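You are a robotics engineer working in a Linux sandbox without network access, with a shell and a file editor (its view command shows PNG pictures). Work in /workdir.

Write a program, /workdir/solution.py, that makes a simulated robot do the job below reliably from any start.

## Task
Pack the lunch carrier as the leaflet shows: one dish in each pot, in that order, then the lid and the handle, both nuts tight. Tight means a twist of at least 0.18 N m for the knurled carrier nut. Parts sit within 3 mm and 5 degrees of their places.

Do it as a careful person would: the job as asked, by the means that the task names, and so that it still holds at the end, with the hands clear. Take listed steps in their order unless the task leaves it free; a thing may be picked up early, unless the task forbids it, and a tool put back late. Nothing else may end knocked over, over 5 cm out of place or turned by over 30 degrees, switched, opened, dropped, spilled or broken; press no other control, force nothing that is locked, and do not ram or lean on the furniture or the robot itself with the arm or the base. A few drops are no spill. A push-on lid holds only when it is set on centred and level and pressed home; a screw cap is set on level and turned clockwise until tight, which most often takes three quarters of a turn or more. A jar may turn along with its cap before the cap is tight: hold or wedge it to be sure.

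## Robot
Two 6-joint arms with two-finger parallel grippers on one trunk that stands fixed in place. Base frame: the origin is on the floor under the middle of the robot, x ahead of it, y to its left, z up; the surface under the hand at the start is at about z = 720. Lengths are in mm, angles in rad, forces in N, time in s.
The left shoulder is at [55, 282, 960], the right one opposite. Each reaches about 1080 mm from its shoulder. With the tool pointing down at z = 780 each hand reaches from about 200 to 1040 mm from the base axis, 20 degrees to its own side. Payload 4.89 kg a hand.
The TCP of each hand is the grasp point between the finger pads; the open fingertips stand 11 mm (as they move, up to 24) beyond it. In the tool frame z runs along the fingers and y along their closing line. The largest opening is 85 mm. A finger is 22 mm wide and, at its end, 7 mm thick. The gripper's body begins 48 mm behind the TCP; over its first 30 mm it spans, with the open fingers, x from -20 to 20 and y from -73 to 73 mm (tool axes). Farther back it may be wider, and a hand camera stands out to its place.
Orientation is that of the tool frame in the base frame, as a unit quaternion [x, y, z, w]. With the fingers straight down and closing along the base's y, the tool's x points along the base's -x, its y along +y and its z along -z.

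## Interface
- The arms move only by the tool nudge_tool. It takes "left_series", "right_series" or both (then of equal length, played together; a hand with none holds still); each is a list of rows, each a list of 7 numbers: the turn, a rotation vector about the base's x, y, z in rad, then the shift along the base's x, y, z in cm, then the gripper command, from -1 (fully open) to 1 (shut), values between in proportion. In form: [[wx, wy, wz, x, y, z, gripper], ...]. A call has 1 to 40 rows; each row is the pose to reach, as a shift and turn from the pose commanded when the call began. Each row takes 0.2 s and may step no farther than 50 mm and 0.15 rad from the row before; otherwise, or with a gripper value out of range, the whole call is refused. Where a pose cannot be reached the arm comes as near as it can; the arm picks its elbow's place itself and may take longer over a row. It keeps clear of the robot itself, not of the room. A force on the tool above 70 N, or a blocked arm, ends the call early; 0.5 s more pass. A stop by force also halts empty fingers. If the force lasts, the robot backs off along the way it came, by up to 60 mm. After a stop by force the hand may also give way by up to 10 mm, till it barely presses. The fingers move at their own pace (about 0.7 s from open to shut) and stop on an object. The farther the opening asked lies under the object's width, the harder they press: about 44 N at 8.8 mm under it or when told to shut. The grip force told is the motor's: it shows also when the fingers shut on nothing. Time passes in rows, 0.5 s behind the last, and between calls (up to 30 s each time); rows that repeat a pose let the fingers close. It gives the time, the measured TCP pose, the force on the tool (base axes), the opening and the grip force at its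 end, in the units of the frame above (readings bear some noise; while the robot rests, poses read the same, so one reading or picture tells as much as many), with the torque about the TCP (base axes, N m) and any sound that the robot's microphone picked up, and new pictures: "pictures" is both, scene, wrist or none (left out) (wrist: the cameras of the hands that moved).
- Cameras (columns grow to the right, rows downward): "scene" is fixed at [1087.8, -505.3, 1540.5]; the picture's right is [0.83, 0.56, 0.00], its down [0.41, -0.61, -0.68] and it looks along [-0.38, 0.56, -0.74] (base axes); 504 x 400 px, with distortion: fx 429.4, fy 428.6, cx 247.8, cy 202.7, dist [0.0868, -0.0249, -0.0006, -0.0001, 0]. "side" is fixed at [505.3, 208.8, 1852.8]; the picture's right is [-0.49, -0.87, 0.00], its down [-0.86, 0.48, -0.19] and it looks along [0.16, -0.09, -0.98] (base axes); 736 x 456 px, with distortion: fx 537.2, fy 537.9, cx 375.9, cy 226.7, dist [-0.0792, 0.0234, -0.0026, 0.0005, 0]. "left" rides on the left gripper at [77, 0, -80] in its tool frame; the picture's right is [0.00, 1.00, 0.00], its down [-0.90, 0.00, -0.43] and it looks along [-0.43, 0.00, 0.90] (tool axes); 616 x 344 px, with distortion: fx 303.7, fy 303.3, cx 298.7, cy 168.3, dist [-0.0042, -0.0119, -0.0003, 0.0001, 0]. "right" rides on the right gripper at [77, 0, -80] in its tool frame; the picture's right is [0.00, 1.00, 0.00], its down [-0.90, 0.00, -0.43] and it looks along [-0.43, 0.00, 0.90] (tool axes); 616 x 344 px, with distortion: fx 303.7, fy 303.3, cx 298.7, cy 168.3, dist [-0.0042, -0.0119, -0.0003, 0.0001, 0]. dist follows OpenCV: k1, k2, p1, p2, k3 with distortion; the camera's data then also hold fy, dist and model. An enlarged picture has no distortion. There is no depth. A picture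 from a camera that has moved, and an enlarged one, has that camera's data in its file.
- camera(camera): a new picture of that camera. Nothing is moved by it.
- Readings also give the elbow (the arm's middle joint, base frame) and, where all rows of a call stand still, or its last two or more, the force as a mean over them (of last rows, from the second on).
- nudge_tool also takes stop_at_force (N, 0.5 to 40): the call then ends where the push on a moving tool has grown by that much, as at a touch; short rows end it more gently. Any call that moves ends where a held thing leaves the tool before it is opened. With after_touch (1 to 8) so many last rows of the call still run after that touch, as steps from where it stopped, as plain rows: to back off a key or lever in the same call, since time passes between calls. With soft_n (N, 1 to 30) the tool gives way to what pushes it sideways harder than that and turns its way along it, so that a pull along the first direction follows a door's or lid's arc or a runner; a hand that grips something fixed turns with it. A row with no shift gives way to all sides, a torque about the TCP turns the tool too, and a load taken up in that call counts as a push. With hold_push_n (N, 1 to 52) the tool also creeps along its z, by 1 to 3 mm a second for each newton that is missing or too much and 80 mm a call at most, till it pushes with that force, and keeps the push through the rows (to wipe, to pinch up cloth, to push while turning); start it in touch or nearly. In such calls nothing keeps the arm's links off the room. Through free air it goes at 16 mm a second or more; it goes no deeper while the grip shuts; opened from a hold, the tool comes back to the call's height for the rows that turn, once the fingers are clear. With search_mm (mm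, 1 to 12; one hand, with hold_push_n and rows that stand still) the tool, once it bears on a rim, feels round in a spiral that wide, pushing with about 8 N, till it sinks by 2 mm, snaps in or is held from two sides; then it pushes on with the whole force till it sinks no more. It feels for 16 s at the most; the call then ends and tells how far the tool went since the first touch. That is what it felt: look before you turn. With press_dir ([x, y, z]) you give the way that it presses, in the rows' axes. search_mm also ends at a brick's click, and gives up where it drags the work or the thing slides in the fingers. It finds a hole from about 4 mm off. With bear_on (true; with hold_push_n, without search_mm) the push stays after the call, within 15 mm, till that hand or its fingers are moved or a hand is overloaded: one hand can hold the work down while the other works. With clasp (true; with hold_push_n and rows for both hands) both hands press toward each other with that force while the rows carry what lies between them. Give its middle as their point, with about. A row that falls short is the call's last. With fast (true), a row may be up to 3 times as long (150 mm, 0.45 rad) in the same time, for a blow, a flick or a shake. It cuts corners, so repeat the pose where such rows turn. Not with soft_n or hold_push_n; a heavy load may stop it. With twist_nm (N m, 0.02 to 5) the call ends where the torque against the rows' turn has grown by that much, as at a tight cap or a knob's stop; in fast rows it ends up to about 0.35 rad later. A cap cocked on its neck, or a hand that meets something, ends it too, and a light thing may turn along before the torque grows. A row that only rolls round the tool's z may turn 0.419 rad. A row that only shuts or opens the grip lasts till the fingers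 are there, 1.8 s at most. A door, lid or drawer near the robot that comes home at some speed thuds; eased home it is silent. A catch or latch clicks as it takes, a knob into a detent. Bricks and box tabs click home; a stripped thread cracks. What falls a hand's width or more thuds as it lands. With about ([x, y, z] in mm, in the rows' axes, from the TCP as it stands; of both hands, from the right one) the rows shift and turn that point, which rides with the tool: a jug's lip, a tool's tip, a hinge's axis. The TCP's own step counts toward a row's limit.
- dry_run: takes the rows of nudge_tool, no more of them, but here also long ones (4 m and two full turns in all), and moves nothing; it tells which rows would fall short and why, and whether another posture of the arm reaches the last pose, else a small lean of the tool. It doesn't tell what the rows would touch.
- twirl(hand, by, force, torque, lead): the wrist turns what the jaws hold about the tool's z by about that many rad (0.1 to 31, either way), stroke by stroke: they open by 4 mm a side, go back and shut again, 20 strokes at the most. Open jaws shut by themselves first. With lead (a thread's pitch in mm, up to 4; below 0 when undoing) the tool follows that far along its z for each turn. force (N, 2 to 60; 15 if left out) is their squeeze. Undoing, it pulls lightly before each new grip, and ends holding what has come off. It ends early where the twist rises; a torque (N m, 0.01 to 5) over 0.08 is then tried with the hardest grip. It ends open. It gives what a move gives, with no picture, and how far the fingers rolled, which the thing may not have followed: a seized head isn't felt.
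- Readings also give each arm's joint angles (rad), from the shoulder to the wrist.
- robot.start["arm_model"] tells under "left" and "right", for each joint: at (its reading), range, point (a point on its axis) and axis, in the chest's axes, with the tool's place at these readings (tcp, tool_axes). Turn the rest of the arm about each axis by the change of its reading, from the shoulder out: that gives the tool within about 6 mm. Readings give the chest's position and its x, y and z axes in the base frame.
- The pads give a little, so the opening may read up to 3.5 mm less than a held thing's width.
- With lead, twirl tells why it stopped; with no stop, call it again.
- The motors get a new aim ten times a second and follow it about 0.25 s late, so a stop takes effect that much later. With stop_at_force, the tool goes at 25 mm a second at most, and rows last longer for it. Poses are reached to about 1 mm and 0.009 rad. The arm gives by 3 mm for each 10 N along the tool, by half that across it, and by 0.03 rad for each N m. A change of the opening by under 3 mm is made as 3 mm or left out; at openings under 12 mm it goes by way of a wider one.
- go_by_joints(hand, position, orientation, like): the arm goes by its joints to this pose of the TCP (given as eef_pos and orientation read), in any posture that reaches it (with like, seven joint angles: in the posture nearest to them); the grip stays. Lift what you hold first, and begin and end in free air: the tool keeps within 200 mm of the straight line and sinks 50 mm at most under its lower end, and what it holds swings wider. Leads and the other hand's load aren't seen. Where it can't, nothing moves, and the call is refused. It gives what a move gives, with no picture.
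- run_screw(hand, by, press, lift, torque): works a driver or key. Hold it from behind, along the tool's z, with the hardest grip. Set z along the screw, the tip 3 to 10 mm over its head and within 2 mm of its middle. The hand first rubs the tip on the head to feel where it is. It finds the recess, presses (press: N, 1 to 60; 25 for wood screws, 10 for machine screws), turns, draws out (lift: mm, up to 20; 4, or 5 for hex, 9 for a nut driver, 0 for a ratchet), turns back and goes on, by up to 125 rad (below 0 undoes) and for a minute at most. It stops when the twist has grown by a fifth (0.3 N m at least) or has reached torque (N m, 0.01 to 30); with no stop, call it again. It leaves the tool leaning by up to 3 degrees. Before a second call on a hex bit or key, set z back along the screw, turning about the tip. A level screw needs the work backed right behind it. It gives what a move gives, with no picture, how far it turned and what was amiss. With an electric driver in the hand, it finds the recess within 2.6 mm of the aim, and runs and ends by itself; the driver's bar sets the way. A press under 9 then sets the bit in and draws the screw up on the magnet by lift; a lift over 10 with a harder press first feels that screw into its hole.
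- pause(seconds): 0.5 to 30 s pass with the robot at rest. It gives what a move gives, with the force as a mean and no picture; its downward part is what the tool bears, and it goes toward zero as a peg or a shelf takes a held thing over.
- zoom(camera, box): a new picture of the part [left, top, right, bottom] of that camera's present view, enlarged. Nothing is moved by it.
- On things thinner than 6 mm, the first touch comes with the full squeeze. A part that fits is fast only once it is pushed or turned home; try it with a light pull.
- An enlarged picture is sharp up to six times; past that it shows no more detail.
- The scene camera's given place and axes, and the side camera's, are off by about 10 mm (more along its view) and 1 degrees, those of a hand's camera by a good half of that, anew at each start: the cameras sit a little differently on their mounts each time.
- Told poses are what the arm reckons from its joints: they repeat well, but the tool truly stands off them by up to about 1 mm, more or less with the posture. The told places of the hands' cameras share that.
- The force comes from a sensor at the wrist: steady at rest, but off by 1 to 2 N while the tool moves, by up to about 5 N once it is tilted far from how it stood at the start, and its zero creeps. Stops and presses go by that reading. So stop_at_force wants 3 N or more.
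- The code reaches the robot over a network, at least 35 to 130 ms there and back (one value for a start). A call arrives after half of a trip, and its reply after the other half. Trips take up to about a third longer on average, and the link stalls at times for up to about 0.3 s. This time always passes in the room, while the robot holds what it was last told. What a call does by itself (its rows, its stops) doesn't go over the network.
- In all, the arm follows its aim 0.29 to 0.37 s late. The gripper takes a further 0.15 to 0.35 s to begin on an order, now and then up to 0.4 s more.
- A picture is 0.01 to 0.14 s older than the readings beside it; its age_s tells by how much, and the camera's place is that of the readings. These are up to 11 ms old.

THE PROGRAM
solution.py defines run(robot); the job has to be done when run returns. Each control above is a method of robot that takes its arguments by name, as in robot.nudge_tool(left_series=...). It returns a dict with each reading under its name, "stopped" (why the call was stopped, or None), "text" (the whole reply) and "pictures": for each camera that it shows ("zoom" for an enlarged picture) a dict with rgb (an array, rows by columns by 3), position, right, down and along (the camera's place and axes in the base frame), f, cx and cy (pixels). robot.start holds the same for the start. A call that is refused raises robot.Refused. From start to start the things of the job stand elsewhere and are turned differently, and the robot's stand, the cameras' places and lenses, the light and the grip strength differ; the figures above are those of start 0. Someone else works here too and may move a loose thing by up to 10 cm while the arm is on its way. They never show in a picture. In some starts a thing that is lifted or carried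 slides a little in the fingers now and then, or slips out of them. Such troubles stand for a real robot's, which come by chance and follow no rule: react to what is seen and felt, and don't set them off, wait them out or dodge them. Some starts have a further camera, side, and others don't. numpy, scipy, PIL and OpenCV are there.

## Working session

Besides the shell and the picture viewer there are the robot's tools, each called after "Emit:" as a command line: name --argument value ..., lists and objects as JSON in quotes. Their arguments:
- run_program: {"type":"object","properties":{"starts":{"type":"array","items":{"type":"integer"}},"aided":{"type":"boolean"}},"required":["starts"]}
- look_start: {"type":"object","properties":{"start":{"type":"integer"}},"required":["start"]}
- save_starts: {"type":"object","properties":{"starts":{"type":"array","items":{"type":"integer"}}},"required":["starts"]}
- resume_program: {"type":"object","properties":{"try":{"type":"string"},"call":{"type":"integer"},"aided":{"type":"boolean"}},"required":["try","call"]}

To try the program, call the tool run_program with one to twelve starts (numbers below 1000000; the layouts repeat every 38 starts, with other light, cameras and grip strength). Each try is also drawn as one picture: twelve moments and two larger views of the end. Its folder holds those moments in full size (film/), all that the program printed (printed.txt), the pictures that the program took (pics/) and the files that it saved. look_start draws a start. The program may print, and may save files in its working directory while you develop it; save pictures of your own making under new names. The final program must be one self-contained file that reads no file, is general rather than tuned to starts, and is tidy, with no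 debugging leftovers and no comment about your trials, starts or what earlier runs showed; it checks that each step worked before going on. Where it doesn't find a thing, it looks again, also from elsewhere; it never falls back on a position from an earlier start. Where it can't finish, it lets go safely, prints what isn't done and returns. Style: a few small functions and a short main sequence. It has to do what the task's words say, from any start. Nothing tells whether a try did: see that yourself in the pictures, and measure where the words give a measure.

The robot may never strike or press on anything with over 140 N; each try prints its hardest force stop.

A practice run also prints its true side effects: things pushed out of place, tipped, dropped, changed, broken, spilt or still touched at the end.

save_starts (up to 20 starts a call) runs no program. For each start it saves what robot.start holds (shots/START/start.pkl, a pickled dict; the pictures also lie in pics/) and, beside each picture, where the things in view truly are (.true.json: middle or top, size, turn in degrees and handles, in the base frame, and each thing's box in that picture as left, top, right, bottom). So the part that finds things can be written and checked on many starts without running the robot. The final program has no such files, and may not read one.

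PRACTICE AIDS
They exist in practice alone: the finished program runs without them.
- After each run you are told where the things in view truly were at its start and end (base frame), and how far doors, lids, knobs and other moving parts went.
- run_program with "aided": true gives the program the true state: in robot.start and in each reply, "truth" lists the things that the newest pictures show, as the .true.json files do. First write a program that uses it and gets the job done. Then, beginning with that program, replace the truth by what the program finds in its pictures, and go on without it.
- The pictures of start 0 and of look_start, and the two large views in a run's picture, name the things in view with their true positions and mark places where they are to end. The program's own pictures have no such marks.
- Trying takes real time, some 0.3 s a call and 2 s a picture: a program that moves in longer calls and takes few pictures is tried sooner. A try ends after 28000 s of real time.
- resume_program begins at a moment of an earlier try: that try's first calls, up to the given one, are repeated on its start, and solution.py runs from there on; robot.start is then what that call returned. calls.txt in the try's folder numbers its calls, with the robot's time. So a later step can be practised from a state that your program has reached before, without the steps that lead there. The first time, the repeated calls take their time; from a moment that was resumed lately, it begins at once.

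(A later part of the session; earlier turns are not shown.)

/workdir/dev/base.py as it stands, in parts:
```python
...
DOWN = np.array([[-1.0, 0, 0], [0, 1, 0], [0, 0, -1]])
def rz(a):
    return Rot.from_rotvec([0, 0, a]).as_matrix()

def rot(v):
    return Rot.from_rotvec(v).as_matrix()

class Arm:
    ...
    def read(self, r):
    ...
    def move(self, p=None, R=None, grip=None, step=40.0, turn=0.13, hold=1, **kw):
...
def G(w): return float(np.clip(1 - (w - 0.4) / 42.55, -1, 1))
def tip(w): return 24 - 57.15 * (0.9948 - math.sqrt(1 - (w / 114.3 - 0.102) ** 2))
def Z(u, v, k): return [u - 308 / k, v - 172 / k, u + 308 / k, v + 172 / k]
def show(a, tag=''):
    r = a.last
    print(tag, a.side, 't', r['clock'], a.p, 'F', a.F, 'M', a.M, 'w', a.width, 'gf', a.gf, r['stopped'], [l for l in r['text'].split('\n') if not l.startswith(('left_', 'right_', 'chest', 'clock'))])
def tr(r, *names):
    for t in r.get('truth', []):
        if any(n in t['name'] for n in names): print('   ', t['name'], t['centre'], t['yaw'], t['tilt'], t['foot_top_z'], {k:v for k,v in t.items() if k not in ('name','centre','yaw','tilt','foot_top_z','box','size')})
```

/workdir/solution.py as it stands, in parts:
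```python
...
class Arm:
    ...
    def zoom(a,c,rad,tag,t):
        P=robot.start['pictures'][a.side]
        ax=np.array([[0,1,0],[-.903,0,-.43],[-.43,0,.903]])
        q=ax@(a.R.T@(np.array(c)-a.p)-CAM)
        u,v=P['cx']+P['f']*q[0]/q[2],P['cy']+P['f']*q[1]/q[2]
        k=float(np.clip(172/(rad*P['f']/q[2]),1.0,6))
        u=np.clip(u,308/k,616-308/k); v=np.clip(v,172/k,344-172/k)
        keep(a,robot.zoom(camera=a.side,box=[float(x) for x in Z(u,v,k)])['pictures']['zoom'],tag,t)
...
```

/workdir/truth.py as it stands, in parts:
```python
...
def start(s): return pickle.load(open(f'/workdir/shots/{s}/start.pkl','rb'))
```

```bash
cd /workdir && cat > dev/ex5.py <<'EOF'
def run(robot):
    L, A = Arm(robot,'left'), Arm(robot,'right')
    T=robot.start['truth']
    def named(n): return [t for t in T if n in t['name']]
    fy=math.radians(-88); F=np.array([749,70,0.])
    def axes(yaw): return np.array([math.cos(yaw),math.sin(yaw),0]), np.array([-math.sin(yaw),math.cos(yaw),0])
    def park(a): a.move([a.cp[0],a.cp[1],1000]); a.move([520,380 if a is L else -380,1050],DOWN)
    def pot(t,k):
        yaw=math.radians((t['yaw']+180)%180-180); e,n=axes(yaw)
        g=np.array(t['centre'])-52.3*n
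        L.move([*g[:2],1000],rz(yaw)@DOWN,grip=G(30))
        L.move([*g[:2],810]); L.move([*g[:2],774],stop_at_force=5)
        L.move(grip=1,hold=6); show(L,'grip')
        L.move([*g[:2],985])
        e,n=axes(fy); g=F-52.3*n
        L.move([*g[:2],985],rz(fy)@DOWN); L.move([*g[:2],925],pictures='wrist',hold=3); show(L,'above'); tr(L.last,'pot','frame')
        L.move([*g[:2],905],stop_at_force=3,step=2,pictures='wrist'); show(L,'in'); tr(L.last,'pot','frame')
        L.move([*g[:2],770+34*k],stop_at_force=4,step=5,pictures='wrist'); show(L,'seat'); tr(L.last,'pot','frame')
        L.move(grip=G(16),hold=3); L.move([*g[:2],960],pictures='wrist'); tr(L.last,'pot','frame')
        park(L)
    def dish(name,w,k):
        t=named(name)[0]; c=t['centre']; d=t['size'][0]; z=t['foot_top_z'][0]+4+tip(w)+(4 if t['tilt'] else 0)
        A.move([c[0],c[1],1000],DOWN,grip=G(d+16)); A.move([c[0],c[1],800]); A.move([c[0],c[1],z],stop_at_force=4)
        A.move(grip=G(w),hold=5); show(A,name)
        A.move([c[0],c[1],985]); A.move([*F[:2],985],rz(fy+1.57+0.78)@DOWN,pictures='wrist'); tr(A.last,name)
        zz=z-734+738+34*k
        A.move([*F[:2],zz+30]); A.move([*F[:2],zz-6],stop_at_force=3,step=2,pictures='wrist'); show(A,'down'); tr(A.last,name,'pot','frame')
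        A.move(grip=G(d+8),hold=4); A.move([*F[:2],985],pictures='wrist'); tr(A.last,name,'pot','frame'); park(A)
    park(A)
    for k,(t,(name,w)) in enumerate(zip(named('pot'),(('corn',52),('patty',51.5),('green',48),('flan',50)))):
        pot(t,k); dish(name,w,k)
    c=named('lid')[0]['centre']
    A.move([*c[:2],1000],rz(fy+math.pi/2)@DOWN,grip=G(45)); A.move([*c[:2],800]); A.move([*c[:2],730+11+tip(22)],stop_at_force=4); A.move(grip=1,hold=5); show(A,'lid')
    A.move([*c[:2],985]); A.move([*F[:2],985]); A.move([*F[:2],945],pictures='wrist'); tr(A.last,'lid','frame')
    A.move([*F[:2],895],stop_at_force=4,step=2,pictures='wrist'); show(A,'lid down'); tr(A.last,'lid','frame')
    A.move(grip=G(45),hold=4); A.move([*F[:2],985],pictures='wrist'); tr(A.last,'lid','frame')
    c=named('handle')[0]['centre']
    A.move([*c[:2],985],rz(fy)@DOWN); A.move([*c[:2],830]); A.move([*c[:2],782.5+8],stop_at_force=4); A.move(grip=1,hold=5); show(A,'handle')
    A.move([*c[:2],1000]); A.move([*F[:2],1000]); A.move([*F[:2],972],pictures='wrist'); tr(A.last,'handle','frame')
    A.move([*F[:2],925],stop_at_force=4,step=2,pictures='wrist'); show(A,'handle down'); tr(A.last,'handle','frame')
    A.move(grip=G(45),hold=4); A.move([*F[:2],1020],pictures='both'); tr(A.last,'handle','frame','lid','pot')
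EOF
cat dev/base.py dev/ex5.py > solution.py
```

```text
(no output)
```

Emit:
run_program --starts '[0]' --aided true

```text
start 0: the program ran to its end; ended at 295 s after 122 calls; force stops 0; side effects: none; picture: runs/007_start0/film.png
truly, at the start (base frame, mm): lunch carrier frame middle [749.0, 70.0, 816.0], turned -88.0 degrees; carrier pot middle [783.0, 250.0, 749.0], turned -148.0 degrees; thick corn cake middle [707.0, -240.0, 744.0], turned 49.0 degrees; carrier pot middle [620.0, 240.0, 749.0], turned -88.0 degrees; pork patty middle [765.0, -319.0, 745.0], turned -88.0 degrees; carrier pot middle [822.0, 459.0, 749.0], turned -49.0 degrees; green sauce tub middle [603.0, -225.0, 744.0], turned 177.0 degrees; carrier pot middle [579.0, 438.0, 749.0], turned 82.0 degrees; little caramel flan middle [597.0, -304.0, 742.0], turned -23.0 degrees; carrier lid middle [634.0, -99.0, 744.0], turned -88.0 degrees; carrier handle middle [614.0, 65.0, 760.0], turned -88.0 degrees; knurled carrier nut middle [819.0, -49.0, 738.0], turned -160.0 degrees; knurled carrier nut middle [833.0, -151.0, 738.0], turned -48.0 degrees; green serving mat middle [713.0, -276.0, 732.0], turned -88.0 degrees; lunch board middle [699.0, 68.0, 725.0], turned -88.0 degrees
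truly, at the end (base frame, mm): lunch carrier frame middle [749.0, 70.0, 816.0], turned -88.0 degrees; carrier pot middle [749.0, 70.0, 755.0], turned -87.0 degrees; thick corn cake middle [749.0, 69.0, 752.0], turned 94.0 degrees; carrier pot middle [749.0, 71.0, 789.0], turned -88.0 degrees; pork patty middle [765.0, -320.0, 745.0], turned -87.0 degrees; carrier pot middle [749.0, 70.0, 823.0], turned -89.0 degrees; green sauce tub middle [749.0, 68.0, 821.0], turned -136.0 degrees; carrier pot middle [749.0, 70.0, 857.0], turned 92.0 degrees; little caramel flan middle [749.0, 69.0, 854.0], turned 23.0 degrees; carrier lid middle [750.0, 69.0, 886.0], turned -88.0 degrees; carrier handle middle [749.0, 69.0, 910.0], turned -88.0 degrees; knurled carrier nut middle [819.0, -49.0, 738.0], turned -160.0 degrees; knurled carrier nut middle [833.0, -151.0, 738.0], turned -48.0 degrees; lunch board middle [699.0, 68.0, 725.0], turned -88.0 degrees; lunch carrier leaflet middle [1070.0, 93.0, 853.0], turned -104.0 degrees
an [749.0, 69.0, 854.0] 23.0 0 [844.0, 864.0] {}
lid right t 257.3 [633.8 -99.3 765.2] F [0.9 1.6 1.7] M [-0.23  0.08  0.03] w 22.1 gf 44.4 None ["right joints allow a turn about the tool's z of: [2.793, -3.316]"]
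    lunch carrier frame [749.0, 70.0, 816.0] -88.0 0 [730.0, 902.0] {}
    carrier lid [750.0, 69.0, 923.0] -88.0 0 [909.0, 937.0] {}
lid down right t 267.9 [749.2  70.5 907.5] F [0.4 0.3 1.3] M [-0.05  0.06  0.06] w 22.1 gf 44.3 stopped in row 22 (right hand): the force on the tool changed by as much as was asked; the commanded pose now lies on the row's line, as far along as the tool got ["right joints allow a turn about the tool's z of: [2.618, -3.491]", "stopped in row 22 (right hand): the force on the tool changed by as much as was asked; the commanded pose now lies on the row's line, as far along as the tool got"]
    lunch carrier frame [749.0, 70.0, 816.0] -88.0 0 [730.0, 902.0] {}
    carrier lid [750.0, 69.0, 886.0] -88.0 0 [872.0, 900.0] {}
    lunch carrier frame [749.0, 70.0, 816.0] -88.0 0 [730.0, 902.0] {}
    carrier lid [750.0, 69.0, 886.0] -88.0 0 [872.0, 900.0] {}
handle right t 282.0 [613.6  64.7 790.2] F [0.8 0.3 0.9] M [-0.19  0.12  0.01] w 17.7 gf 43.8 None ["right joints allow a turn about the tool's z of: [0.873, -5.061]"]
    lunch carrier frame [749.0, 70.0, 816.0] -88.0 0 [730.0, 902.0] {}
    carrier handle [749.0, 69.0, 942.0] -88.0 1 [911.0, 973.0] {}
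handle down right t 291.6 [749.1  69.4 939.9] F [0.5 0.6 1.4] M [-0.07  0.07  0.03] w 17.7 gf 43.7 stopped in row 19 (right hand): the force on the tool changed by as much as was asked; the commanded pose now lies on the row's line, as far along as the tool got ["right joints allow a turn about the tool's z of: [1.047, -5.061]", "stopped in row 19 (right hand): the force on the tool changed by as much as was asked; the commanded pose now lies on the row's line, as far along as the tool got"]
    lunch carrier frame [749.0, 70.0, 816.0] -88.0 0 [730.0, 902.0] {}
    carrier handle [750.0, 69.0, 911.0] -88.0 1 [880.0, 941.0] {}
    lunch carrier frame [749.0, 70.0, 816.0] -88.0 0 [730.0, 902.0] {}
    carrier pot [749.0, 70.0, 755.0] -87.0 0 [736.0, 774.0] {}
    carrier pot [749.0, 71.0, 789.0] -88.0 0 [770.0, 808.0] {}
    carrier pot [749.0, 70.0, 823.0] -89.0 0 [804.0, 842.0] {}
    carrier pot [749.0, 70.0, 857.0] 92.0 0 [838.0, 876.0] {}
    carrier lid [750.0, 69.0, 886.0] -88.0 0 [872.0, 900.0] {}
    carrier handle [749.0, 69.0, 910.0] -88.0 0 [880.0, 941.0] {}
```

```bash
cd /workdir && cut -c1-170 runs/007_start0/printed.txt; tail -8 runs/007_start0/calls.txt; ls runs/007_start0/pics
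```

```text
grip left t 15.4 [755.5 294.4 773.9] F [-1.  -1.1  0.2] M [ 0.16 -0.12  0.  ] w 4.8 gf 41.2 None ["left joints allow a turn about the tool's z of: [0.349, -5.585]"]
above left t 22.0 [696.8  68.  924.7] F [ 0.  -0.7 -0.3] M [ 0.08  0.07 -0.02] w 4.8 gf 41.5 None ["left joints allow a turn about the tool's z of: [1.745, -4.189]"]
    lunch carrier frame [749.0, 70.0, 816.0] -88.0 0 [730.0, 902.0] {}
    carrier pot [749.0, 70.0, 900.0] -87.0 0 [880.0, 919.0] {}
    carrier pot [620.0, 240.0, 749.0] -88.0 0 [730.0, 768.0] {}
    carrier pot [822.0, 459.0, 749.0] -49.0 0 [730.0, 768.0] {}
    carrier pot [579.0, 438.0, 749.0] 82.0 0 [730.0, 768.0] {}
in left t 25.0 [696.9  68.  904.4] F [-0.1 -0.5 -0.3] M [0.06 0.08 0.  ] w 4.8 gf 40.9 None ["left joints allow a turn about the tool's z of: [1.745, -4.189]"]
    lunch carrier frame [749.0, 70.0, 816.0] -88.0 0 [730.0, 902.0] {}
    carrier pot [749.0, 69.0, 879.0] -87.0 0 [860.0, 899.0] {}
    carrier pot [620.0, 240.0, 749.0] -88.0 0 [730.0, 768.0] {}
    carrier pot [822.0, 459.0, 749.0] -49.0 0 [730.0, 768.0] {}
    carrier pot [579.0, 438.0, 749.0] 82.0 0 [730.0, 768.0] {}
seat left t 31.1 [697.   67.9 779.9] F [ 0.4 -0.4  0.3] M [0.09 0.04 0.  ] w 4.8 gf 41.0 stopped in row 27 (left hand): the force on the tool changed by as much as was as
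    lunch carrier frame [749.0, 70.0, 816.0] -88.0 0 [730.0, 902.0] {}
    carrier pot [750.0, 70.0, 755.0] -87.0 0 [736.0, 774.0] {}
    carrier pot [620.0, 240.0, 749.0] -88.0 0 [730.0, 768.0] {}
    carrier pot [822.0, 459.0, 749.0] -49.0 0 [730.0, 768.0] {}
    carrier pot [579.0, 438.0, 749.0] 82.0 0 [730.0, 768.0] {}
    lunch carrier frame [749.0, 70.0, 816.0] -88.0 0 [730.0, 902.0] {}
    carrier pot [750.0, 69.0, 755.0] -87.0 0 [736.0, 774.0] {}
    carrier pot [620.0, 240.0, 749.0] -88.0 0 [730.0, 768.0] {}
    carrier pot [822.0, 459.0, 749.0] -49.0 0 [730.0, 768.0] {}
    carrier pot [579.0, 438.0, 749.0] 82.0 0 [730.0, 768.0] {}
corn right t 48.5 [ 707.2 -240.2  758.5] F [0.6 0.1 1.7] M [-0.04  0.07  0.01] w 51.7 gf 1.3 None ["right joints allow a turn about the tool's z of: [2.967, -3.142]"]
    thick corn cake [749.0, 69.0, 970.0] 95.0 0 [960.0, 980.0] {}
down right t 59.0 [748.9  70.2 766. ] F [-0.2 -0.5  0.1] M [ 0.09 -0.03  0.02] w 51.7 gf 0.8 stopped in row 16 (right hand): the force on the tool changed by as much as w
    lunch carrier frame [749.0, 70.0, 816.0] -88.0 0 [730.0, 902.0] {}
    carrier pot [750.0, 70.0, 755.0] -87.0 0 [736.0, 774.0] {}
    thick corn cake [750.0, 69.0, 754.0] 95.0 0 [744.0, 764.0] {}
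    carrier pot [620.0, 240.0, 749.0] -88.0 0 [730.0, 768.0] {}
    carrier pot [822.0, 459.0, 749.0] -49.0 0 [730.0, 768.0] {}
    carrier pot [579.0, 438.0, 749.0] 82.0 0 [730.0, 768.0] {}
    lunch carrier frame [749.0, 70.0, 816.0] -88.0 0 [730.0, 902.0] {}
    carrier pot [750.0, 69.0, 755.0] -87.0 0 [736.0, 774.0] {}
    thick corn cake [750.0, 69.0, 752.0] 95.0 0 [742.0, 762.0] {}
    carrier pot [620.0, 240.0, 749.0] -88.0 0 [730.0, 768.0] {}
    carrier pot [822.0, 459.0, 749.0] -49.0 0 [730.0, 768.0] {}
    carrier pot [579.0, 438.0, 749.0] 82.0 0 [730.0, 768.0] {}
grip left t 78.5 [567.3 238.  774.2] F [0.  0.3 1.2] M [0.02 0.08 0.02] w 4.8 gf 41.3 None ["left joints allow a turn about the tool's z of: [1.571, -4.363]"]
above left t 84.6 [696.1  68.3 924.7] F [ 0.3 -0.6 -0.6] M [0.08 0.13 0.01] w 4.8 gf 41.2 None ["left joints allow a turn about the tool's z of: [1.745, -4.189]"]
    lunch carrier frame [749.0, 70.0, 816.0] -88.0 0 [730.0, 902.0] {}
    carrier pot [750.0, 69.0, 755.0] -87.0 0 [736.0, 774.0] {}
    carrier pot [748.0, 70.0, 899.0] -88.0 0 [880.0, 919.0] {}
    carrier pot [822.0, 459.0, 749.0] -49.0 0 [730.0, 768.0] {}
    carrier pot [579.0, 438.0, 749.0] 82.0 0 [730.0, 768.0] {}
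in left t 87.5 [696.1  68.3 905.2] F [ 1.2 -0.3 -0.3] M [0.03 0.22 0.01] w 4.8 gf 41.5 None ["left joints allow a turn about the tool's z of: [1.745, -4.189]"]
    lunch carrier frame [749.0, 70.0, 816.0] -88.0 0 [730.0, 902.0] {}
    carrier pot [750.0, 69.0, 755.0] -87.0 0 [736.0, 774.0] {}
    carrier pot [748.0, 70.0, 880.0] -88.0 0 [861.0, 899.0] {}
    carrier pot [822.0, 459.0, 749.0] -49.0 0 [730.0, 768.0] {}
    carrier pot [579.0, 438.0, 749.0] 82.0 0 [730.0, 768.0] {}
seat left t 92.4 [696.7  68.7 814.2] F [-0.1 -0.6  1.4] M [ 0.06 -0.01 -0.01] w 4.8 gf 40.8 stopped in row 21 (left hand): the force on the tool changed by as much as was
    lunch carrier frame [749.0, 70.0, 816.0] -88.0 0 [730.0, 902.0] {}
    carrier pot [749.0, 70.0, 755.0] -87.0 0 [736.0, 774.0] {}
    carrier pot [749.0, 71.0, 789.0] -88.0 0 [770.0, 808.0] {}
    carrier pot [822.0, 459.0, 749.0] -49.0 0 [730.0, 768.0] {}
    carrier pot [579.0, 438.0, 749.0] 82.0 0 [730.0, 768.0] {}
    lunch carrier frame [749.0, 70.0, 816.0] -88.0 0 [730.0, 902.0] {}
    carrier pot [749.0, 70.0, 755.0] -87.0 0 [736.0, 774.0] {}
    carrier pot [749.0, 71.0, 789.0] -88.0 0 [770.0, 808.0] {}
    carrier pot [822.0, 459.0, 749.0] -49.0 0 [730.0, 768.0] {}
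    carrier pot [579.0, 438.0, 749.0] 82.0 0 [730.0, 768.0] {}
patty right t 109.7 [ 764.7 -319.3  758.3] F [ 0.6 -0.2  0.7] M [0.03 0.05 0.03] w 54.1 gf 0.1 stopped in row 6 (right hand): the held thing left the tool; the commanded 
    pork patty [765.0, -320.0, 745.0] -87.0 0 [734.0, 756.0] {}
down right t 120.7 [748.8  69.8 796.6] F [-0.2  0.2  1.4] M [-0.02 -0.04  0.05] w 51.3 gf 0.2 stopped in row 17 (right hand): the force on the tool changed by as much as 
    lunch carrier frame [749.0, 70.0, 816.0] -88.0 0 [730.0, 902.0] {}
    carrier pot [749.0, 70.0, 755.0] -87.0 0 [736.0, 774.0] {}
    carrier pot [749.0, 71.0, 789.0] -88.0 0 [770.0, 808.0] {}
    pork patty [765.0, -320.0, 745.0] -87.0 0 [734.0, 756.0] {}
    carrier pot [822.0, 459.0, 749.0] -49.0 0 [730.0, 768.0] {}
    carrier pot [579.0, 438.0, 749.0] 82.0 0 [730.0, 768.0] {}
    lunch carrier frame [749.0, 70.0, 816.0] -88.0 0 [730.0, 902.0] {}
    carrier pot [749.0, 70.0, 755.0] -87.0 0 [736.0, 774.0] {}
    carrier pot [749.0, 71.0, 789.0] -88.0 0 [770.0, 808.0] {}
    pork patty [765.0, -320.0, 745.0] -87.0 0 [734.0, 756.0] {}
    carrier pot [822.0, 459.0, 749.0] -49.0 0 [730.0, 768.0] {}
    carrier pot [579.0, 438.0, 749.0] 82.0 0 [730.0, 768.0] {}
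grip left t 139.2 [782.5 424.2 773.7] F [0.4 0.  1.3] M [0.03 0.06 0.02] w 4.8 gf 41.1 None ["left joints allow a turn about the tool's z of: [1.92, -4.014]"]
above left t 146.0 [696.7  67.4 924.4] F [ 0.4 -0.5 -0.3] M [0.08 0.11 0.  ] w 4.8 gf 41.3 None ["left joints allow a turn about the tool's z of: [1.745, -4.189]"]
    lunch carrier frame [749.0, 70.0, 816.0] -88.0 0 [730.0, 902.0] {}
    carrier pot [749.0, 70.0, 755.0] -87.0 0 [736.0, 774.0] {}
    carrier pot [749.0, 71.0, 789.0] -88.0 0 [770.0, 808.0] {}
    carrier pot [749.0, 69.0, 900.0] -89.0 0 [881.0, 919.0] {}
    carrier pot [579.0, 438.0, 749.0] 82.0 0 [730.0, 768.0] {}
in left t 149.0 [696.4  67.4 904.5] F [ 0.4 -0.4 -0.9] M [0.08 0.12 0.02] w 4.8 gf 40.8 None ["left joints allow a turn about the tool's z of: [1.745, -4.189]"]
    lunch carrier frame [749.0, 70.0, 816.0] -88.0 0 [730.0, 902.0] {}
    carrier pot [749.0, 70.0, 755.0] -87.0 0 [736.0, 774.0] {}
    carrier pot [749.0, 71.0, 789.0] -88.0 0 [770.0, 808.0] {}
    carrier pot [749.0, 69.0, 880.0] -89.0 0 [861.0, 899.0] {}
    carrier pot [579.0, 438.0, 749.0] 82.0 0 [730.0, 768.0] {}
seat left t 152.4 [696.5  67.9 847.7] F [-0.9 -0.3  1.7] M [0.11 0.02 0.1 ] w 4.8 gf 41.4 stopped in row 14 (left hand): the force on the tool changed by as much as was a
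    lunch carrier frame [749.0, 70.0, 816.0] -88.0 0 [730.0, 902.0] {}
    carrier pot [749.0, 70.0, 755.0] -87.0 0 [736.0, 774.0] {}
    carrier pot [749.0, 71.0, 789.0] -88.0 0 [770.0, 808.0] {}
    carrier pot [749.0, 70.0, 823.0] -89.0 0 [804.0, 842.0] {}
    carrier pot [579.0, 438.0, 749.0] 82.0 0 [730.0, 768.0] {}
    lunch carrier frame [749.0, 70.0, 816.0] -88.0 0 [730.0, 902.0] {}
    carrier pot [749.0, 70.0, 755.0] -87.0 0 [736.0, 774.0] {}
    carrier pot [749.0, 71.0, 789.0] -88.0 0 [770.0, 808.0] {}
    carrier pot [749.0, 70.0, 823.0] -89.0 0 [804.0, 842.0] {}
    carrier pot [579.0, 438.0, 749.0] 82.0 0 [730.0, 768.0] {}
green right t 169.7 [ 602.8 -224.4  758.3] F [-0.2  0.2 -0.1] M [-0.06 -0.01  0.02] w 48.3 gf 2.5 None ["right joints allow a turn about the tool's z of: [2.793, -3.142]"
    green sauce tub [750.0, 69.0, 970.0] -136.0 9 [955.0, 985.0] {}
    green serving mat [713.0, -277.0, 732.0] -88.0 0 [730.0, 734.0] {}
down right t 180.0 [749.1  70.4 834.4] F [1.  0.2 0.5] M [-0.02  0.14  0.02] w 48.3 gf 2.1 stopped in row 15 (right hand): the force on the tool changed by as much as was
    lunch carrier frame [749.0, 70.0, 816.0] -88.0 0 [730.0, 902.0] {}
    carrier pot [749.0, 70.0, 755.0] -87.0 0 [736.0, 774.0] {}
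    carrier pot [749.0, 71.0, 789.0] -88.0 0 [770.0, 808.0] {}
    carrier pot [749.0, 70.0, 823.0] -89.0 0 [804.0, 842.0] {}
    green sauce tub [749.0, 68.0, 821.0] -136.0 0 [810.0, 832.0] {}
    carrier pot [579.0, 438.0, 749.0] 82.0 0 [730.0, 768.0] {}
    green serving mat [713.0, -277.0, 732.0] -88.0 0 [730.0, 734.0] {}
    lunch carrier frame [749.0, 70.0, 816.0] -88.0 0 [730.0, 902.0] {}
    carrier pot [749.0, 70.0, 755.0] -87.0 0 [736.0, 774.0] {}
    carrier pot [749.0, 71.0, 789.0] -88.0 0 [770.0, 808.0] {}
    carrier pot [749.0, 70.0, 823.0] -89.0 0 [804.0, 842.0] {}
    green sauce tub [749.0, 68.0, 821.0] -136.0 0 [810.0, 832.0] {}
    carrier pot [579.0, 438.0, 749.0] 82.0 0 [730.0, 768.0] {}
    green serving mat [713.0, -277.0, 732.0] -88.0 0 [730.0, 734.0] {}
grip left t 199.5 [526.6 445.3 774. ] F [ 0.4 -0.6  1. ] M [0.01 0.13 0.  ] w 4.8 gf 41.1 None ["left joints allow a turn about the tool's z of: [0.873, -5.061]"]
above left t 206.5 [696.4  68.2 924.6] F [ 0.2 -1.  -0.5] M [0.13 0.1  0.02] w 4.8 gf 41.1 None ["left joints allow a turn about the tool's z of: [1.745, -4.189]"]
    lunch carrier frame [749.0, 70.0, 816.0] -88.0 0 [730.0, 902.0] {}
    carrier pot [749.0, 70.0, 755.0] -87.0 0 [736.0, 774.0] {}
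    carrier pot [749.0, 71.0, 789.0] -88.0 0 [770.0, 808.0] {}
    carrier pot [749.0, 70.0, 823.0] -89.0 0 [804.0, 842.0] {}
    carrier pot [749.0, 70.0, 900.0] 92.0 0 [881.0, 919.0] {}
in left t 209.5 [696.4  68.1 904.4] F [ 1.4  0.2 -0.3] M [-0.04  0.28  0.01] w 4.8 gf 40.9 None ["left joints allow a turn about the tool's z of: [1.745, -4.189]"]
    lunch carrier frame [749.0, 70.0, 816.0] -88.0 0 [730.0, 902.0] {}
    carrier pot [749.0, 70.0, 755.0] -87.0 0 [736.0, 774.0] {}
    carrier pot [749.0, 71.0, 789.0] -88.0 0 [770.0, 808.0] {}
    carrier pot [749.0, 70.0, 823.0] -89.0 0 [804.0, 842.0] {}
    carrier pot [749.0, 70.0, 880.0] 92.0 0 [860.0, 899.0] {}
seat left t 211.6 [696.7  67.8 881.6] F [-0.1 -1.   1.3] M [ 0.11  0.02 -0.01] w 4.8 gf 41.0 stopped in row 7 (left hand): the force on the tool changed by as much as was
    lunch carrier frame [749.0, 70.0, 816.0] -88.0 0 [730.0, 902.0] {}
    carrier pot [749.0, 70.0, 755.0] -87.0 0 [736.0, 774.0] {}
    carrier pot [749.0, 71.0, 789.0] -88.0 0 [770.0, 808.0] {}
    carrier pot [749.0, 70.0, 823.0] -89.0 0 [804.0, 842.0] {}
    carrier pot [749.0, 70.0, 857.0] 92.0 0 [838.0, 876.0] {}
    lunch carrier frame [749.0, 70.0, 816.0] -88.0 0 [730.0, 902.0] {}
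    carrier pot [749.0, 70.0, 755.0] -87.0 0 [736.0, 774.0] {}
    carrier pot [749.0, 71.0, 789.0] -88.0 0 [770.0, 808.0] {}
    carrier pot [749.0, 70.0, 823.0] -89.0 0 [804.0, 842.0] {}
    carrier pot [749.0, 70.0, 857.0] 92.0 0 [838.0, 876.0] {}
flan right t 227.9 [ 596.  -303.6  757.5] F [0.2 0.2 1.8] M [-0.08  0.02  0.02] w 50.3 gf 1.0 None ["right joints allow a turn about the tool's z of: [2.967, -2.967]"]
    little caramel flan [750.0, 70.0, 970.0] 24.0 5 [956.0, 983.0] {}
down right t 238.9 [748.5  70.3 865. ] F [0.5 0.  1.6] M [0.03 0.08 0.02] w 50.3 gf 1.1 stopped in row 16 (right hand): the held thing left the tool; the commanded pose i
    lunch carrier frame [749.0, 70.0, 816.0] -88.0 0 [730.0, 902.0] {}
    carrier pot [749.0, 70.0, 755.0] -87.0 0 [736.0, 774.0] {}
    carrier pot [749.0, 71.0, 789.0] -88.0 0 [770.0, 808.0] {}
    carrier pot [749.0, 70.0, 823.0] -89.0 0 [804.0, 842.0] {}
    carrier pot [749.0, 70.0, 857.0] 92.0 0 [838.0, 876.0] {}
    little caramel flan [749.0, 69.0, 854.0] 23.0 0 [844.0, 864.0] {}
    lunch carrier frame [749.0, 70.0, 816.0] -88.0 0 [730.0, 902.0] {}
    carrier pot [749.0, 70.0, 755.0] -87.0 0 [736.0, 774.0] {}
    carrier pot [749.0, 71.0, 789.0] -88.0 0 [770.0, 808.0] {}
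    carrier pot [749.0, 70.0, 823.0] -89.0 0 [804.0, 842.0] {}
    carrier pot [749.0, 70.0, 857.0] 92.0 0 [838.0, 876.0] {}
    little caramel flan [749.0, 69.0, 854.0] 23.0 0 [844.0, 864.0] {}
lid right t 257.3 [633.8 -99.3 765.2] F [0.9 1.6 1.7] M [-0.23  0.08  0.03] w 22.1 gf 44.4 None ["right joints allow a turn about the tool's z of: [2.793, -3.316]"]
    lunch carrier frame [749.0, 70.0, 816.0] -88.0 0 [730.0, 902.0] {}
    carrier lid [750.0, 69.0, 923.0] -88.0 0 [909.0, 937.0] {}
lid down right t 267.9 [749.2  70.5 907.5] F [0.4 0.3 1.3] M [-0.05  0.06  0.06] w 22.1 gf 44.3 stopped in row 22 (right hand): the force on the tool changed by as much a
    lunch carrier frame [749.0, 70.0, 816.0] -88.0 0 [730.0, 902.0] {}
    carrier lid [750.0, 69.0, 886.0] -88.0 0 [872.0, 900.0] {}
    lunch carrier frame [749.0, 70.0, 816.0] -88.0 0 [730.0, 902.0] {}
    carrier lid [750.0, 69.0, 886.0] -88.0 0 [872.0, 900.0] {}
handle right t 282.0 [613.6  64.7 790.2] F [0.8 0.3 0.9] M [-0.19  0.12  0.01] w 17.7 gf 43.8 None ["right joints allow a turn about the tool's z of: [0.873, -5.061]"]
    lunch carrier frame [749.0, 70.0, 816.0] -88.0 0 [730.0, 902.0] {}
    carrier handle [749.0, 69.0, 942.0] -88.0 1 [911.0, 973.0] {}
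handle down right t 291.6 [749.1  69.4 939.9] F [0.5 0.6 1.4] M [-0.07  0.07  0.03] w 17.7 gf 43.7 stopped in row 19 (right hand): the force on the tool changed by as muc
    lunch carrier frame [749.0, 70.0, 816.0] -88.0 0 [730.0, 902.0] {}
    carrier handle [750.0, 69.0, 911.0] -88.0 1 [880.0, 941.0] {}
    lunch carrier frame [749.0, 70.0, 816.0] -88.0 0 [730.0, 902.0] {}
    carrier pot [749.0, 70.0, 755.0] -87.0 0 [736.0, 774.0] {}
    carrier pot [749.0, 71.0, 789.0] -88.0 0 [770.0, 808.0] {}
    carrier pot [749.0, 70.0, 823.0] -89.0 0 [804.0, 842.0] {}
    carrier pot [749.0, 70.0, 857.0] 92.0 0 [838.0, 876.0] {}
    carrier lid [750.0, 69.0, 886.0] -88.0 0 [872.0, 900.0] {}
    carrier handle [749.0, 69.0, 910.0] -88.0 0 [880.0, 941.0] {}
115 279.3 s nudge_tool
116 282.0 s nudge_tool
117 284.2 s nudge_tool
118 286.1 s nudge_tool
119 287.2 s nudge_tool
120 291.6 s nudge_tool
121 293.8 s nudge_tool
122 295.4 s nudge_tool
000_left.json
000_left.png
000_right.json
000_right.png
000_scene.json
000_scene.png
000_side.json
000_side.png
011_left.json
011_left.png
013_left.json
013_left.png
014_left.json
014_left.png
017_left.json
017_left.png
027_right.json
027_right.png
030_right.json
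030_right.png
033_right.json
033_right.png
045_left.json
045_left.png
047_left.json
047_left.png
048_left.json
048_left.png
051_left.json
051_left.png
062_right.json
062_right.png
065_right.json
065_right.png
068_right.json
068_right.png
079_left.json
079_left.png
080_left.json
080_left.png
082_left.json
082_left.png
084_left.json
084_left.png
094_right.json
094_right.png
097_right.json
097_right.png
099_right.json
099_right.png
110_left.json
110_left.png
111_left.json
111_left.png
112_left.json
112_left.png
115_left.json
115_left.png
124_right.json
124_right.png
127_right.json
127_right.png
129_right.json
129_right.png
140_right.json
140_right.png
141_right.json
141_right.png
143_right.json
143_right.png
151_right.json
151_right.png
152_right.json
152_right.png
155_right.json
155_right.png
155_scene.json
155_scene.png
```

View /workdir/runs/007_start0/film.png

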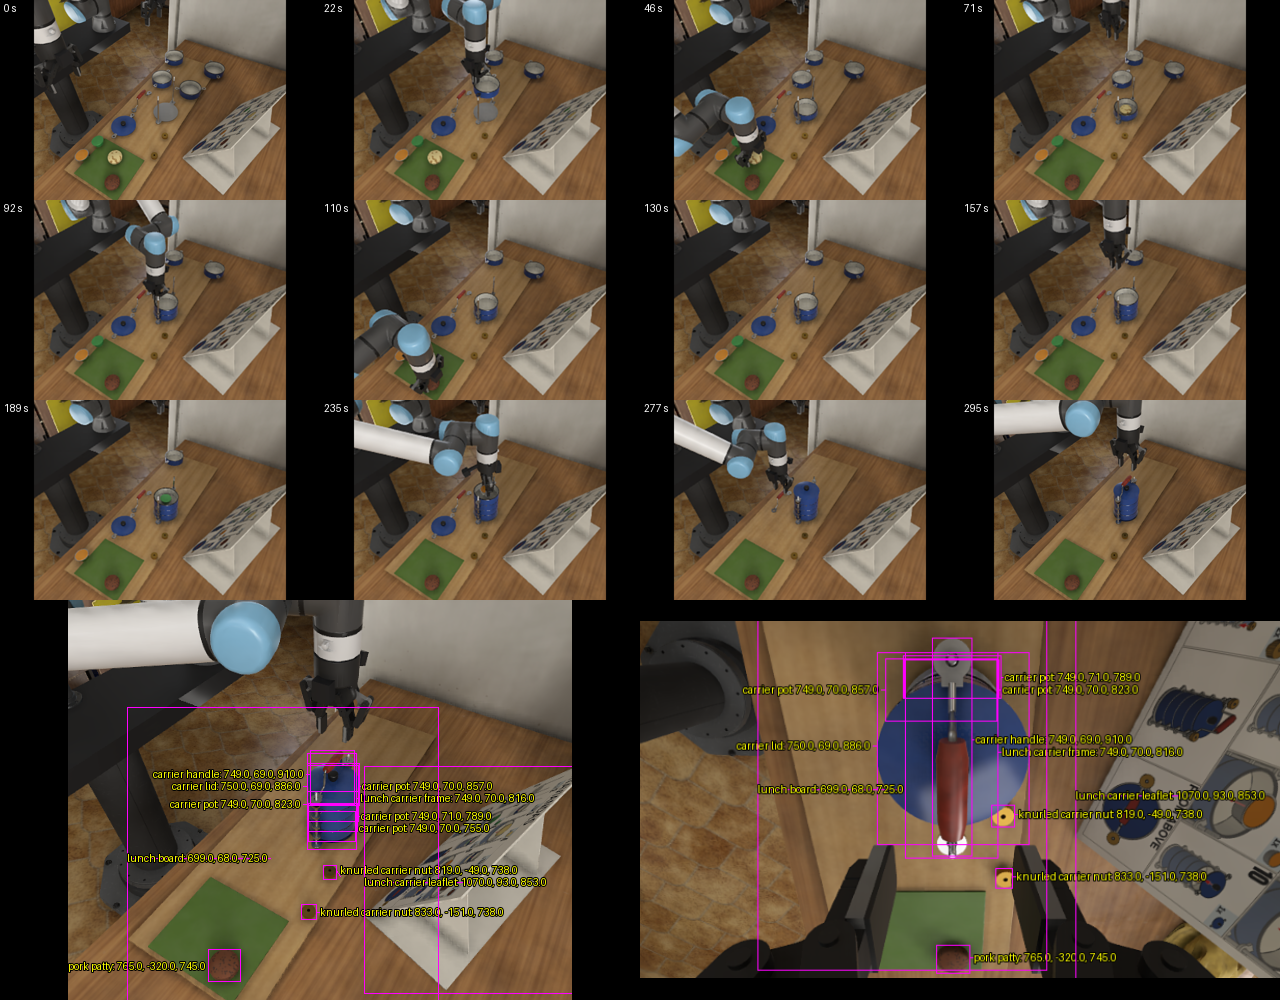

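```bash
cd /workdir && cat > dev/ex6.py <<'EOF'
def run(robot):
    L, A = Arm(robot,'left'), Arm(robot,'right'); A.grip=G(45)
    fy=math.radians(-88); F=np.array([749,70,0.]); e=np.array([math.cos(fy),math.sin(fy),0])
    def sh(tag):
        r=A.last; print(tag,'t',r['clock'],A.p,'yaw %.0f'%math.degrees(math.atan2(-A.R[1,0],-A.R[0,0])),'F',A.F,'M',A.M,'w',A.width,A.gf,[l for l in r['text'].split('\n') if not l.startswith(('left_','right_','chest','clock','right joints'))],{k:v for k,v in r.items() if not k.startswith(('left_','right_','chest','clock','text','pict','truth','stopped'))})
    R=rz(-1.2)@rot([0,-0.75,0])@DOWN
    rod=F+68*e
    L.move(np.array([*rod[:2],910])-R@(np.array([77,0,-80.])+np.array([-.43,0,.903])*400),R); show(L)
    def watch(): tr(robot.zoom(camera='left',box=Z(299,168,3)),'nut','frame')
    c=[819,-49]
    A.move([*c,1000],rz(fy)@DOWN); A.move([*c,790]); A.move([*c,737+tip(27)],stop_at_force=4); A.move(grip=G(25),hold=5); sh('nut')
    A.move([*c,1000]); A.move([*rod[:2],1000]); A.move([*rod[:2],942],pictures='wrist'); tr(A.last,'nut','frame'); watch()
    A.move([*rod[:2],920],stop_at_force=4,step=1,pictures='wrist'); sh('down'); tr(A.last,'nut','frame'); watch()
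    for by in (1.5,3,6):
        A.read(robot.twirl(hand='right',by=by,force=15,torque=0.25,lead=1.0)); sh('twirl'); watch()
EOF
cat dev/base.py dev/ex6.py > solution.py
```

```text
(no output)
```

Emit:
resume_program --try "007_start0" --call 122 --aided true

```text
start 0: the program ran to its end; ended at 387 s after 17 calls; force stops 0; side effects: none; picture: runs/008_start0/film.png
truly, at the start (base frame, mm): lunch carrier frame middle [749.0, 70.0, 816.0], turned -88.0 degrees; carrier pot middle [783.0, 250.0, 749.0], turned -148.0 degrees; thick corn cake middle [707.0, -240.0, 744.0], turned 49.0 degrees; carrier pot middle [620.0, 240.0, 749.0], turned -88.0 degrees; pork patty middle [765.0, -319.0, 745.0], turned -88.0 degrees; carrier pot middle [822.0, 459.0, 749.0], turned -49.0 degrees; green sauce tub middle [603.0, -225.0, 744.0], turned 177.0 degrees; carrier pot middle [579.0, 438.0, 749.0], turned 82.0 degrees; little caramel flan middle [597.0, -304.0, 742.0], turned -23.0 degrees; carrier lid middle [634.0, -99.0, 744.0], turned -88.0 degrees; carrier handle middle [614.0, 65.0, 760.0], turned -88.0 degrees; knurled carrier nut middle [819.0, -49.0, 738.0], turned -160.0 degrees; knurled carrier nut middle [833.0, -151.0, 738.0], turned -48.0 degrees; green serving mat middle [713.0, -276.0, 732.0], turned -88.0 degrees; lunch board middle [699.0, 68.0, 725.0], turned -88.0 degrees
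truly, at the end (base frame, mm): lunch carrier frame middle [748.0, 65.0, 816.0], turned -89.0 degrees; carrier pot middle [748.0, 64.0, 755.0], turned -89.0 degrees; thick corn cake middle [748.0, 64.0, 752.0], turned 93.0 degrees; carrier pot middle [748.0, 65.0, 789.0], turned -89.0 degrees; pork patty middle [765.0, -320.0, 745.0], turned -87.0 degrees; carrier pot middle [748.0, 64.0, 823.0], turned -90.0 degrees; green sauce tub middle [748.0, 63.0, 821.0], turned -138.0 degrees; carrier pot middle [748.0, 65.0, 857.0], turned 90.0 degrees; little caramel flan middle [748.0, 64.0, 854.0], turned 22.0 degrees; carrier lid middle [749.0, 64.0, 886.0], turned -89.0 degrees; carrier handle middle [740.0, 66.0, 912.0], turned -89.0 degrees; knurled carrier nut middle [749.0, -3.0, 896.0], turned -42.0 degrees; knurled carrier nut middle [833.0, -151.0, 738.0], turned -48.0 degrees; lunch board middle [699.0, 68.0, 725.0], turned -88.0 degrees; green serving mat middle [713.0, -276.0, 732.0], turned -88.0 degrees; lunch carrier leaflet middle [1070.0, 93.0, 853.0], turned -104.0 degrees
298.6 [ 656.9  245.  1051.2] F [0.3 0.  4.1] M [ 0.34  0.15 -0.06] w 85.3 gf 0.0 None ["left joints allow a turn about the tool's z of: [1.571, -4.363]"]
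nut t 307.0 [819.1 -49.1 760.6] yaw -88 F [-0.3  0.3  0.6] M [-0.07 -0.06  0.02] w 26.5 20.9 [] {"right joints allow a turn about the tool's z of": [1.222, -4.887]}
    lunch carrier frame [749.0, 70.0, 816.0] -88.0 0 [730.0, 902.0] {}
    knurled carrier nut [752.0, 2.0, 919.0] -161.0 0 [911.0, 928.0] {}
    knurled carrier nut [833.0, -151.0, 738.0] -48.0 0 [730.0, 746.0] {}
    lunch carrier frame [749.0, 70.0, 816.0] -88.0 0 [730.0, 902.0] {}
    knurled carrier nut [752.0, 2.0, 919.0] -161.0 0 [911.0, 927.0] {}
    knurled carrier nut [833.0, -151.0, 738.0] -48.0 0 [730.0, 746.0] {}
down t 317.5 [751.5   1.9 920.1] yaw -88 F [ 0.1 -0.6  2.4] M [-0.08  0.11  0.01] w 26.5 20.6 [] {"right joints allow a turn about the tool's z of": [1.047, -4.887]}
    lunch carrier frame [749.0, 70.0, 816.0] -88.0 0 [730.0, 902.0] {}
    knurled carrier nut [752.0, 2.0, 898.0] -161.0 0 [890.0, 906.0] {}
    knurled carrier nut [833.0, -151.0, 738.0] -48.0 0 [730.0, 746.0] {}
    lunch carrier frame [749.0, 70.0, 816.0] -88.0 0 [730.0, 902.0] {}
    knurled carrier nut [752.0, 2.0, 898.0] -161.0 0 [890.0, 906.0] {}
    knurled carrier nut [833.0, -151.0, 738.0] -48.0 0 [730.0, 746.0] {}
twirl t 331.8 [751.2   2.7 920.2] yaw -114 F [ 0.2 -0.6  0. ] M [0.08 0.01 0.  ] w 39.1 0.0 ['fingers rolled: 1.501', 'strokes: 2'] {'fingers rolled': 1.501, 'strokes': 2}
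    lunch carrier frame [749.0, 70.0, 816.0] -88.0 0 [730.0, 902.0] {}
    knurled carrier nut [752.0, 2.0, 897.0] 113.0 0 [889.0, 905.0] {}
    knurled carrier nut [833.0, -151.0, 738.0] -48.0 0 [730.0, 746.0] {}
twirl t 356.8 [751.6   3.3 919.6] yaw -106 F [0.1 0.6 0.6] M [-0.11 -0.01  0.  ] w 39.1 0.1 ['fingers rolled: 3.002', 'strokes: 3'] {'fingers rolled': 3.002, 'strokes': 3}
    lunch carrier frame [749.0, 70.0, 816.0] -88.0 0 [730.0, 902.0] {}
    knurled carrier nut [752.0, 2.0, 897.0] -59.0 0 [889.0, 905.0] {}
    knurled carrier nut [833.0, -151.0, 738.0] -48.0 0 [730.0, 746.0] {}
twirl t 386.6 [748.   -1.7 919.6] yaw -90 F [0.3 0.  0.4] M [0.   0.03 0.  ] w 39.1 0.0 ['fingers rolled: 6.004', 'strokes: 3'] {'fingers rolled': 6.004, 'strokes': 3}
    lunch carrier frame [748.0, 65.0, 816.0] -89.0 0 [730.0, 902.0] {}
    knurled carrier nut [749.0, -3.0, 896.0] -42.0 0 [888.0, 904.0] {}
    knurled carrier nut [833.0, -151.0, 738.0] -48.0 0 [730.0, 746.0] {}
```

View /workdir/runs/008_start0/film.png

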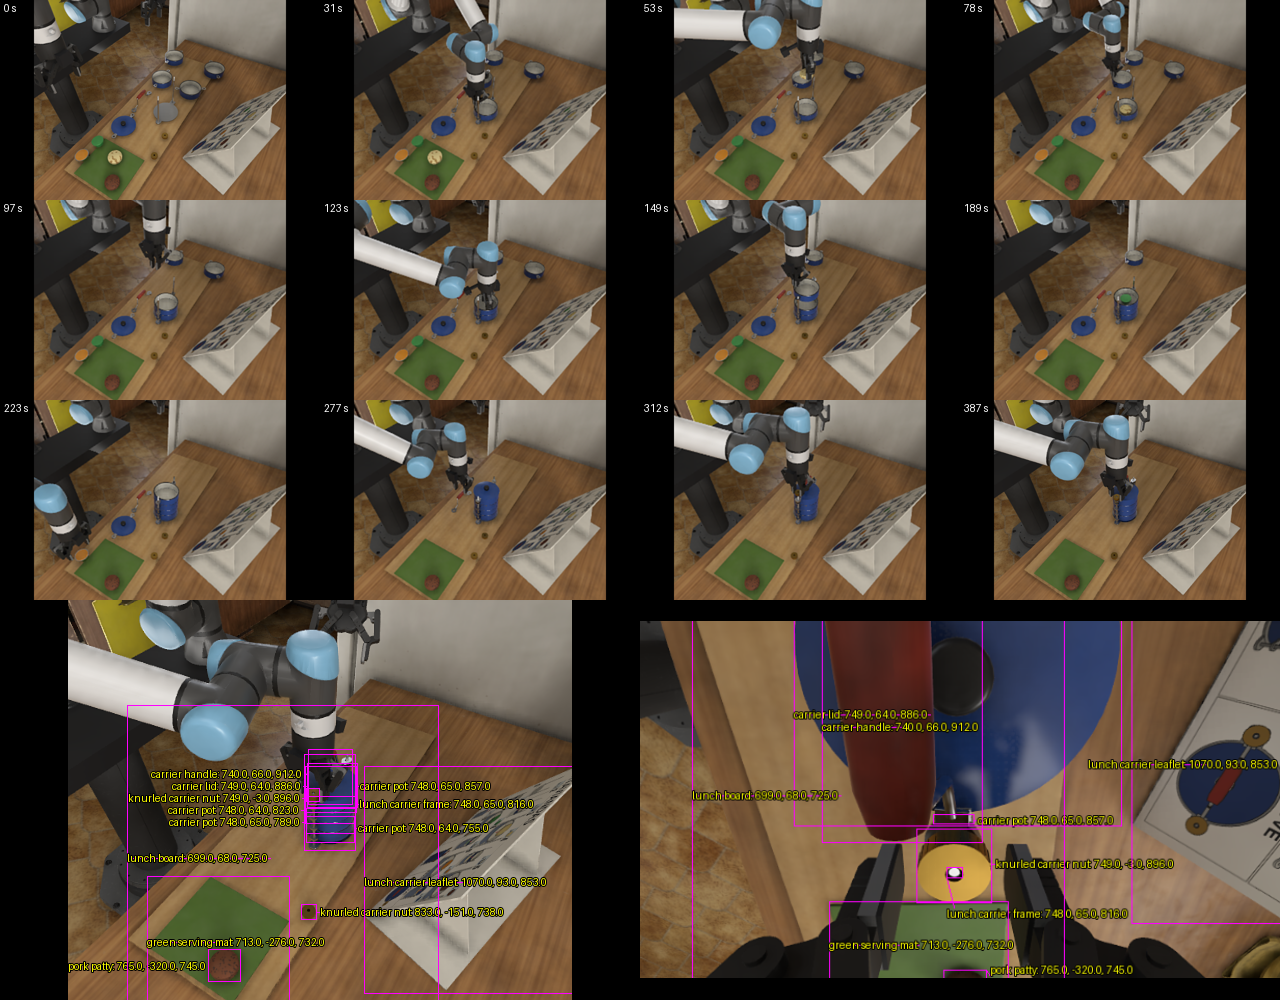

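```bash
cd /workdir && ls runs/008_start0/pics; cat runs/008_start0/calls.txt | tail -20; cat dev/sheet.py; rm -f /tmp/s.png; python3 dev/sheet.py /tmp/s.png 3 500 runs/008_start0/pics/*zoom*.png runs/008_start0/pics/1[5-9]*_right.png
```

```text
156_right.json
156_right.png
156_scene.json
156_scene.png
164_right.json
164_right.png
166_zoom.json
166_zoom.png
167_right.json
167_right.png
168_zoom.json
168_zoom.png
171_zoom.json
171_zoom.png
174_zoom.json
174_zoom.png
177_zoom.json
177_zoom.png
120 291.6 s nudge_tool
121 293.8 s nudge_tool
122 295.4 s nudge_tool
123 298.6 s nudge_tool
124 300.3 s nudge_tool
125 302.5 s nudge_tool
126 304.6 s nudge_tool
127 307.0 s nudge_tool
128 309.1 s nudge_tool
129 310.7 s nudge_tool
130 312.0 s nudge_tool
131 312.1 s zoom
132 317.5 s nudge_tool
133 317.6 s zoom
134 331.8 s twirl
135 331.9 s zoom
136 356.8 s twirl
137 356.9 s zoom
138 386.6 s twirl
139 386.7 s zoom
import sys,glob
from PIL import Image, ImageDraw
def sheet(fs,out='/tmp/a.png',cols=3,w=616):
    ims=[]
    for f in fs:
        i=Image.open(f).convert('RGB')
        if i.size[0]!=w: i=i.resize((w,round(i.size[1]*w/i.size[0])),Image.LANCZOS)
        ImageDraw.Draw(i).text((3,3),f.split('/')[-1],fill='red'); ims.append(i)
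    H=sum(max(i.size[1] for i in ims[k:k+cols]) for k in range(0,len(ims),cols))
    W=Image.new('RGB',(w*cols,H)); y=0
    for k in range(0,len(ims),cols):
        for j,i in enumerate(ims[k:k+cols]): W.paste(i,(w*j,y))
        y+=max(i.size[1] for i in ims[k:k+cols])
    W.save(out)
if __name__=='__main__':
    sheet(sys.argv[4:],sys.argv[1],int(sys.argv[2]),int(sys.argv[3]))
```

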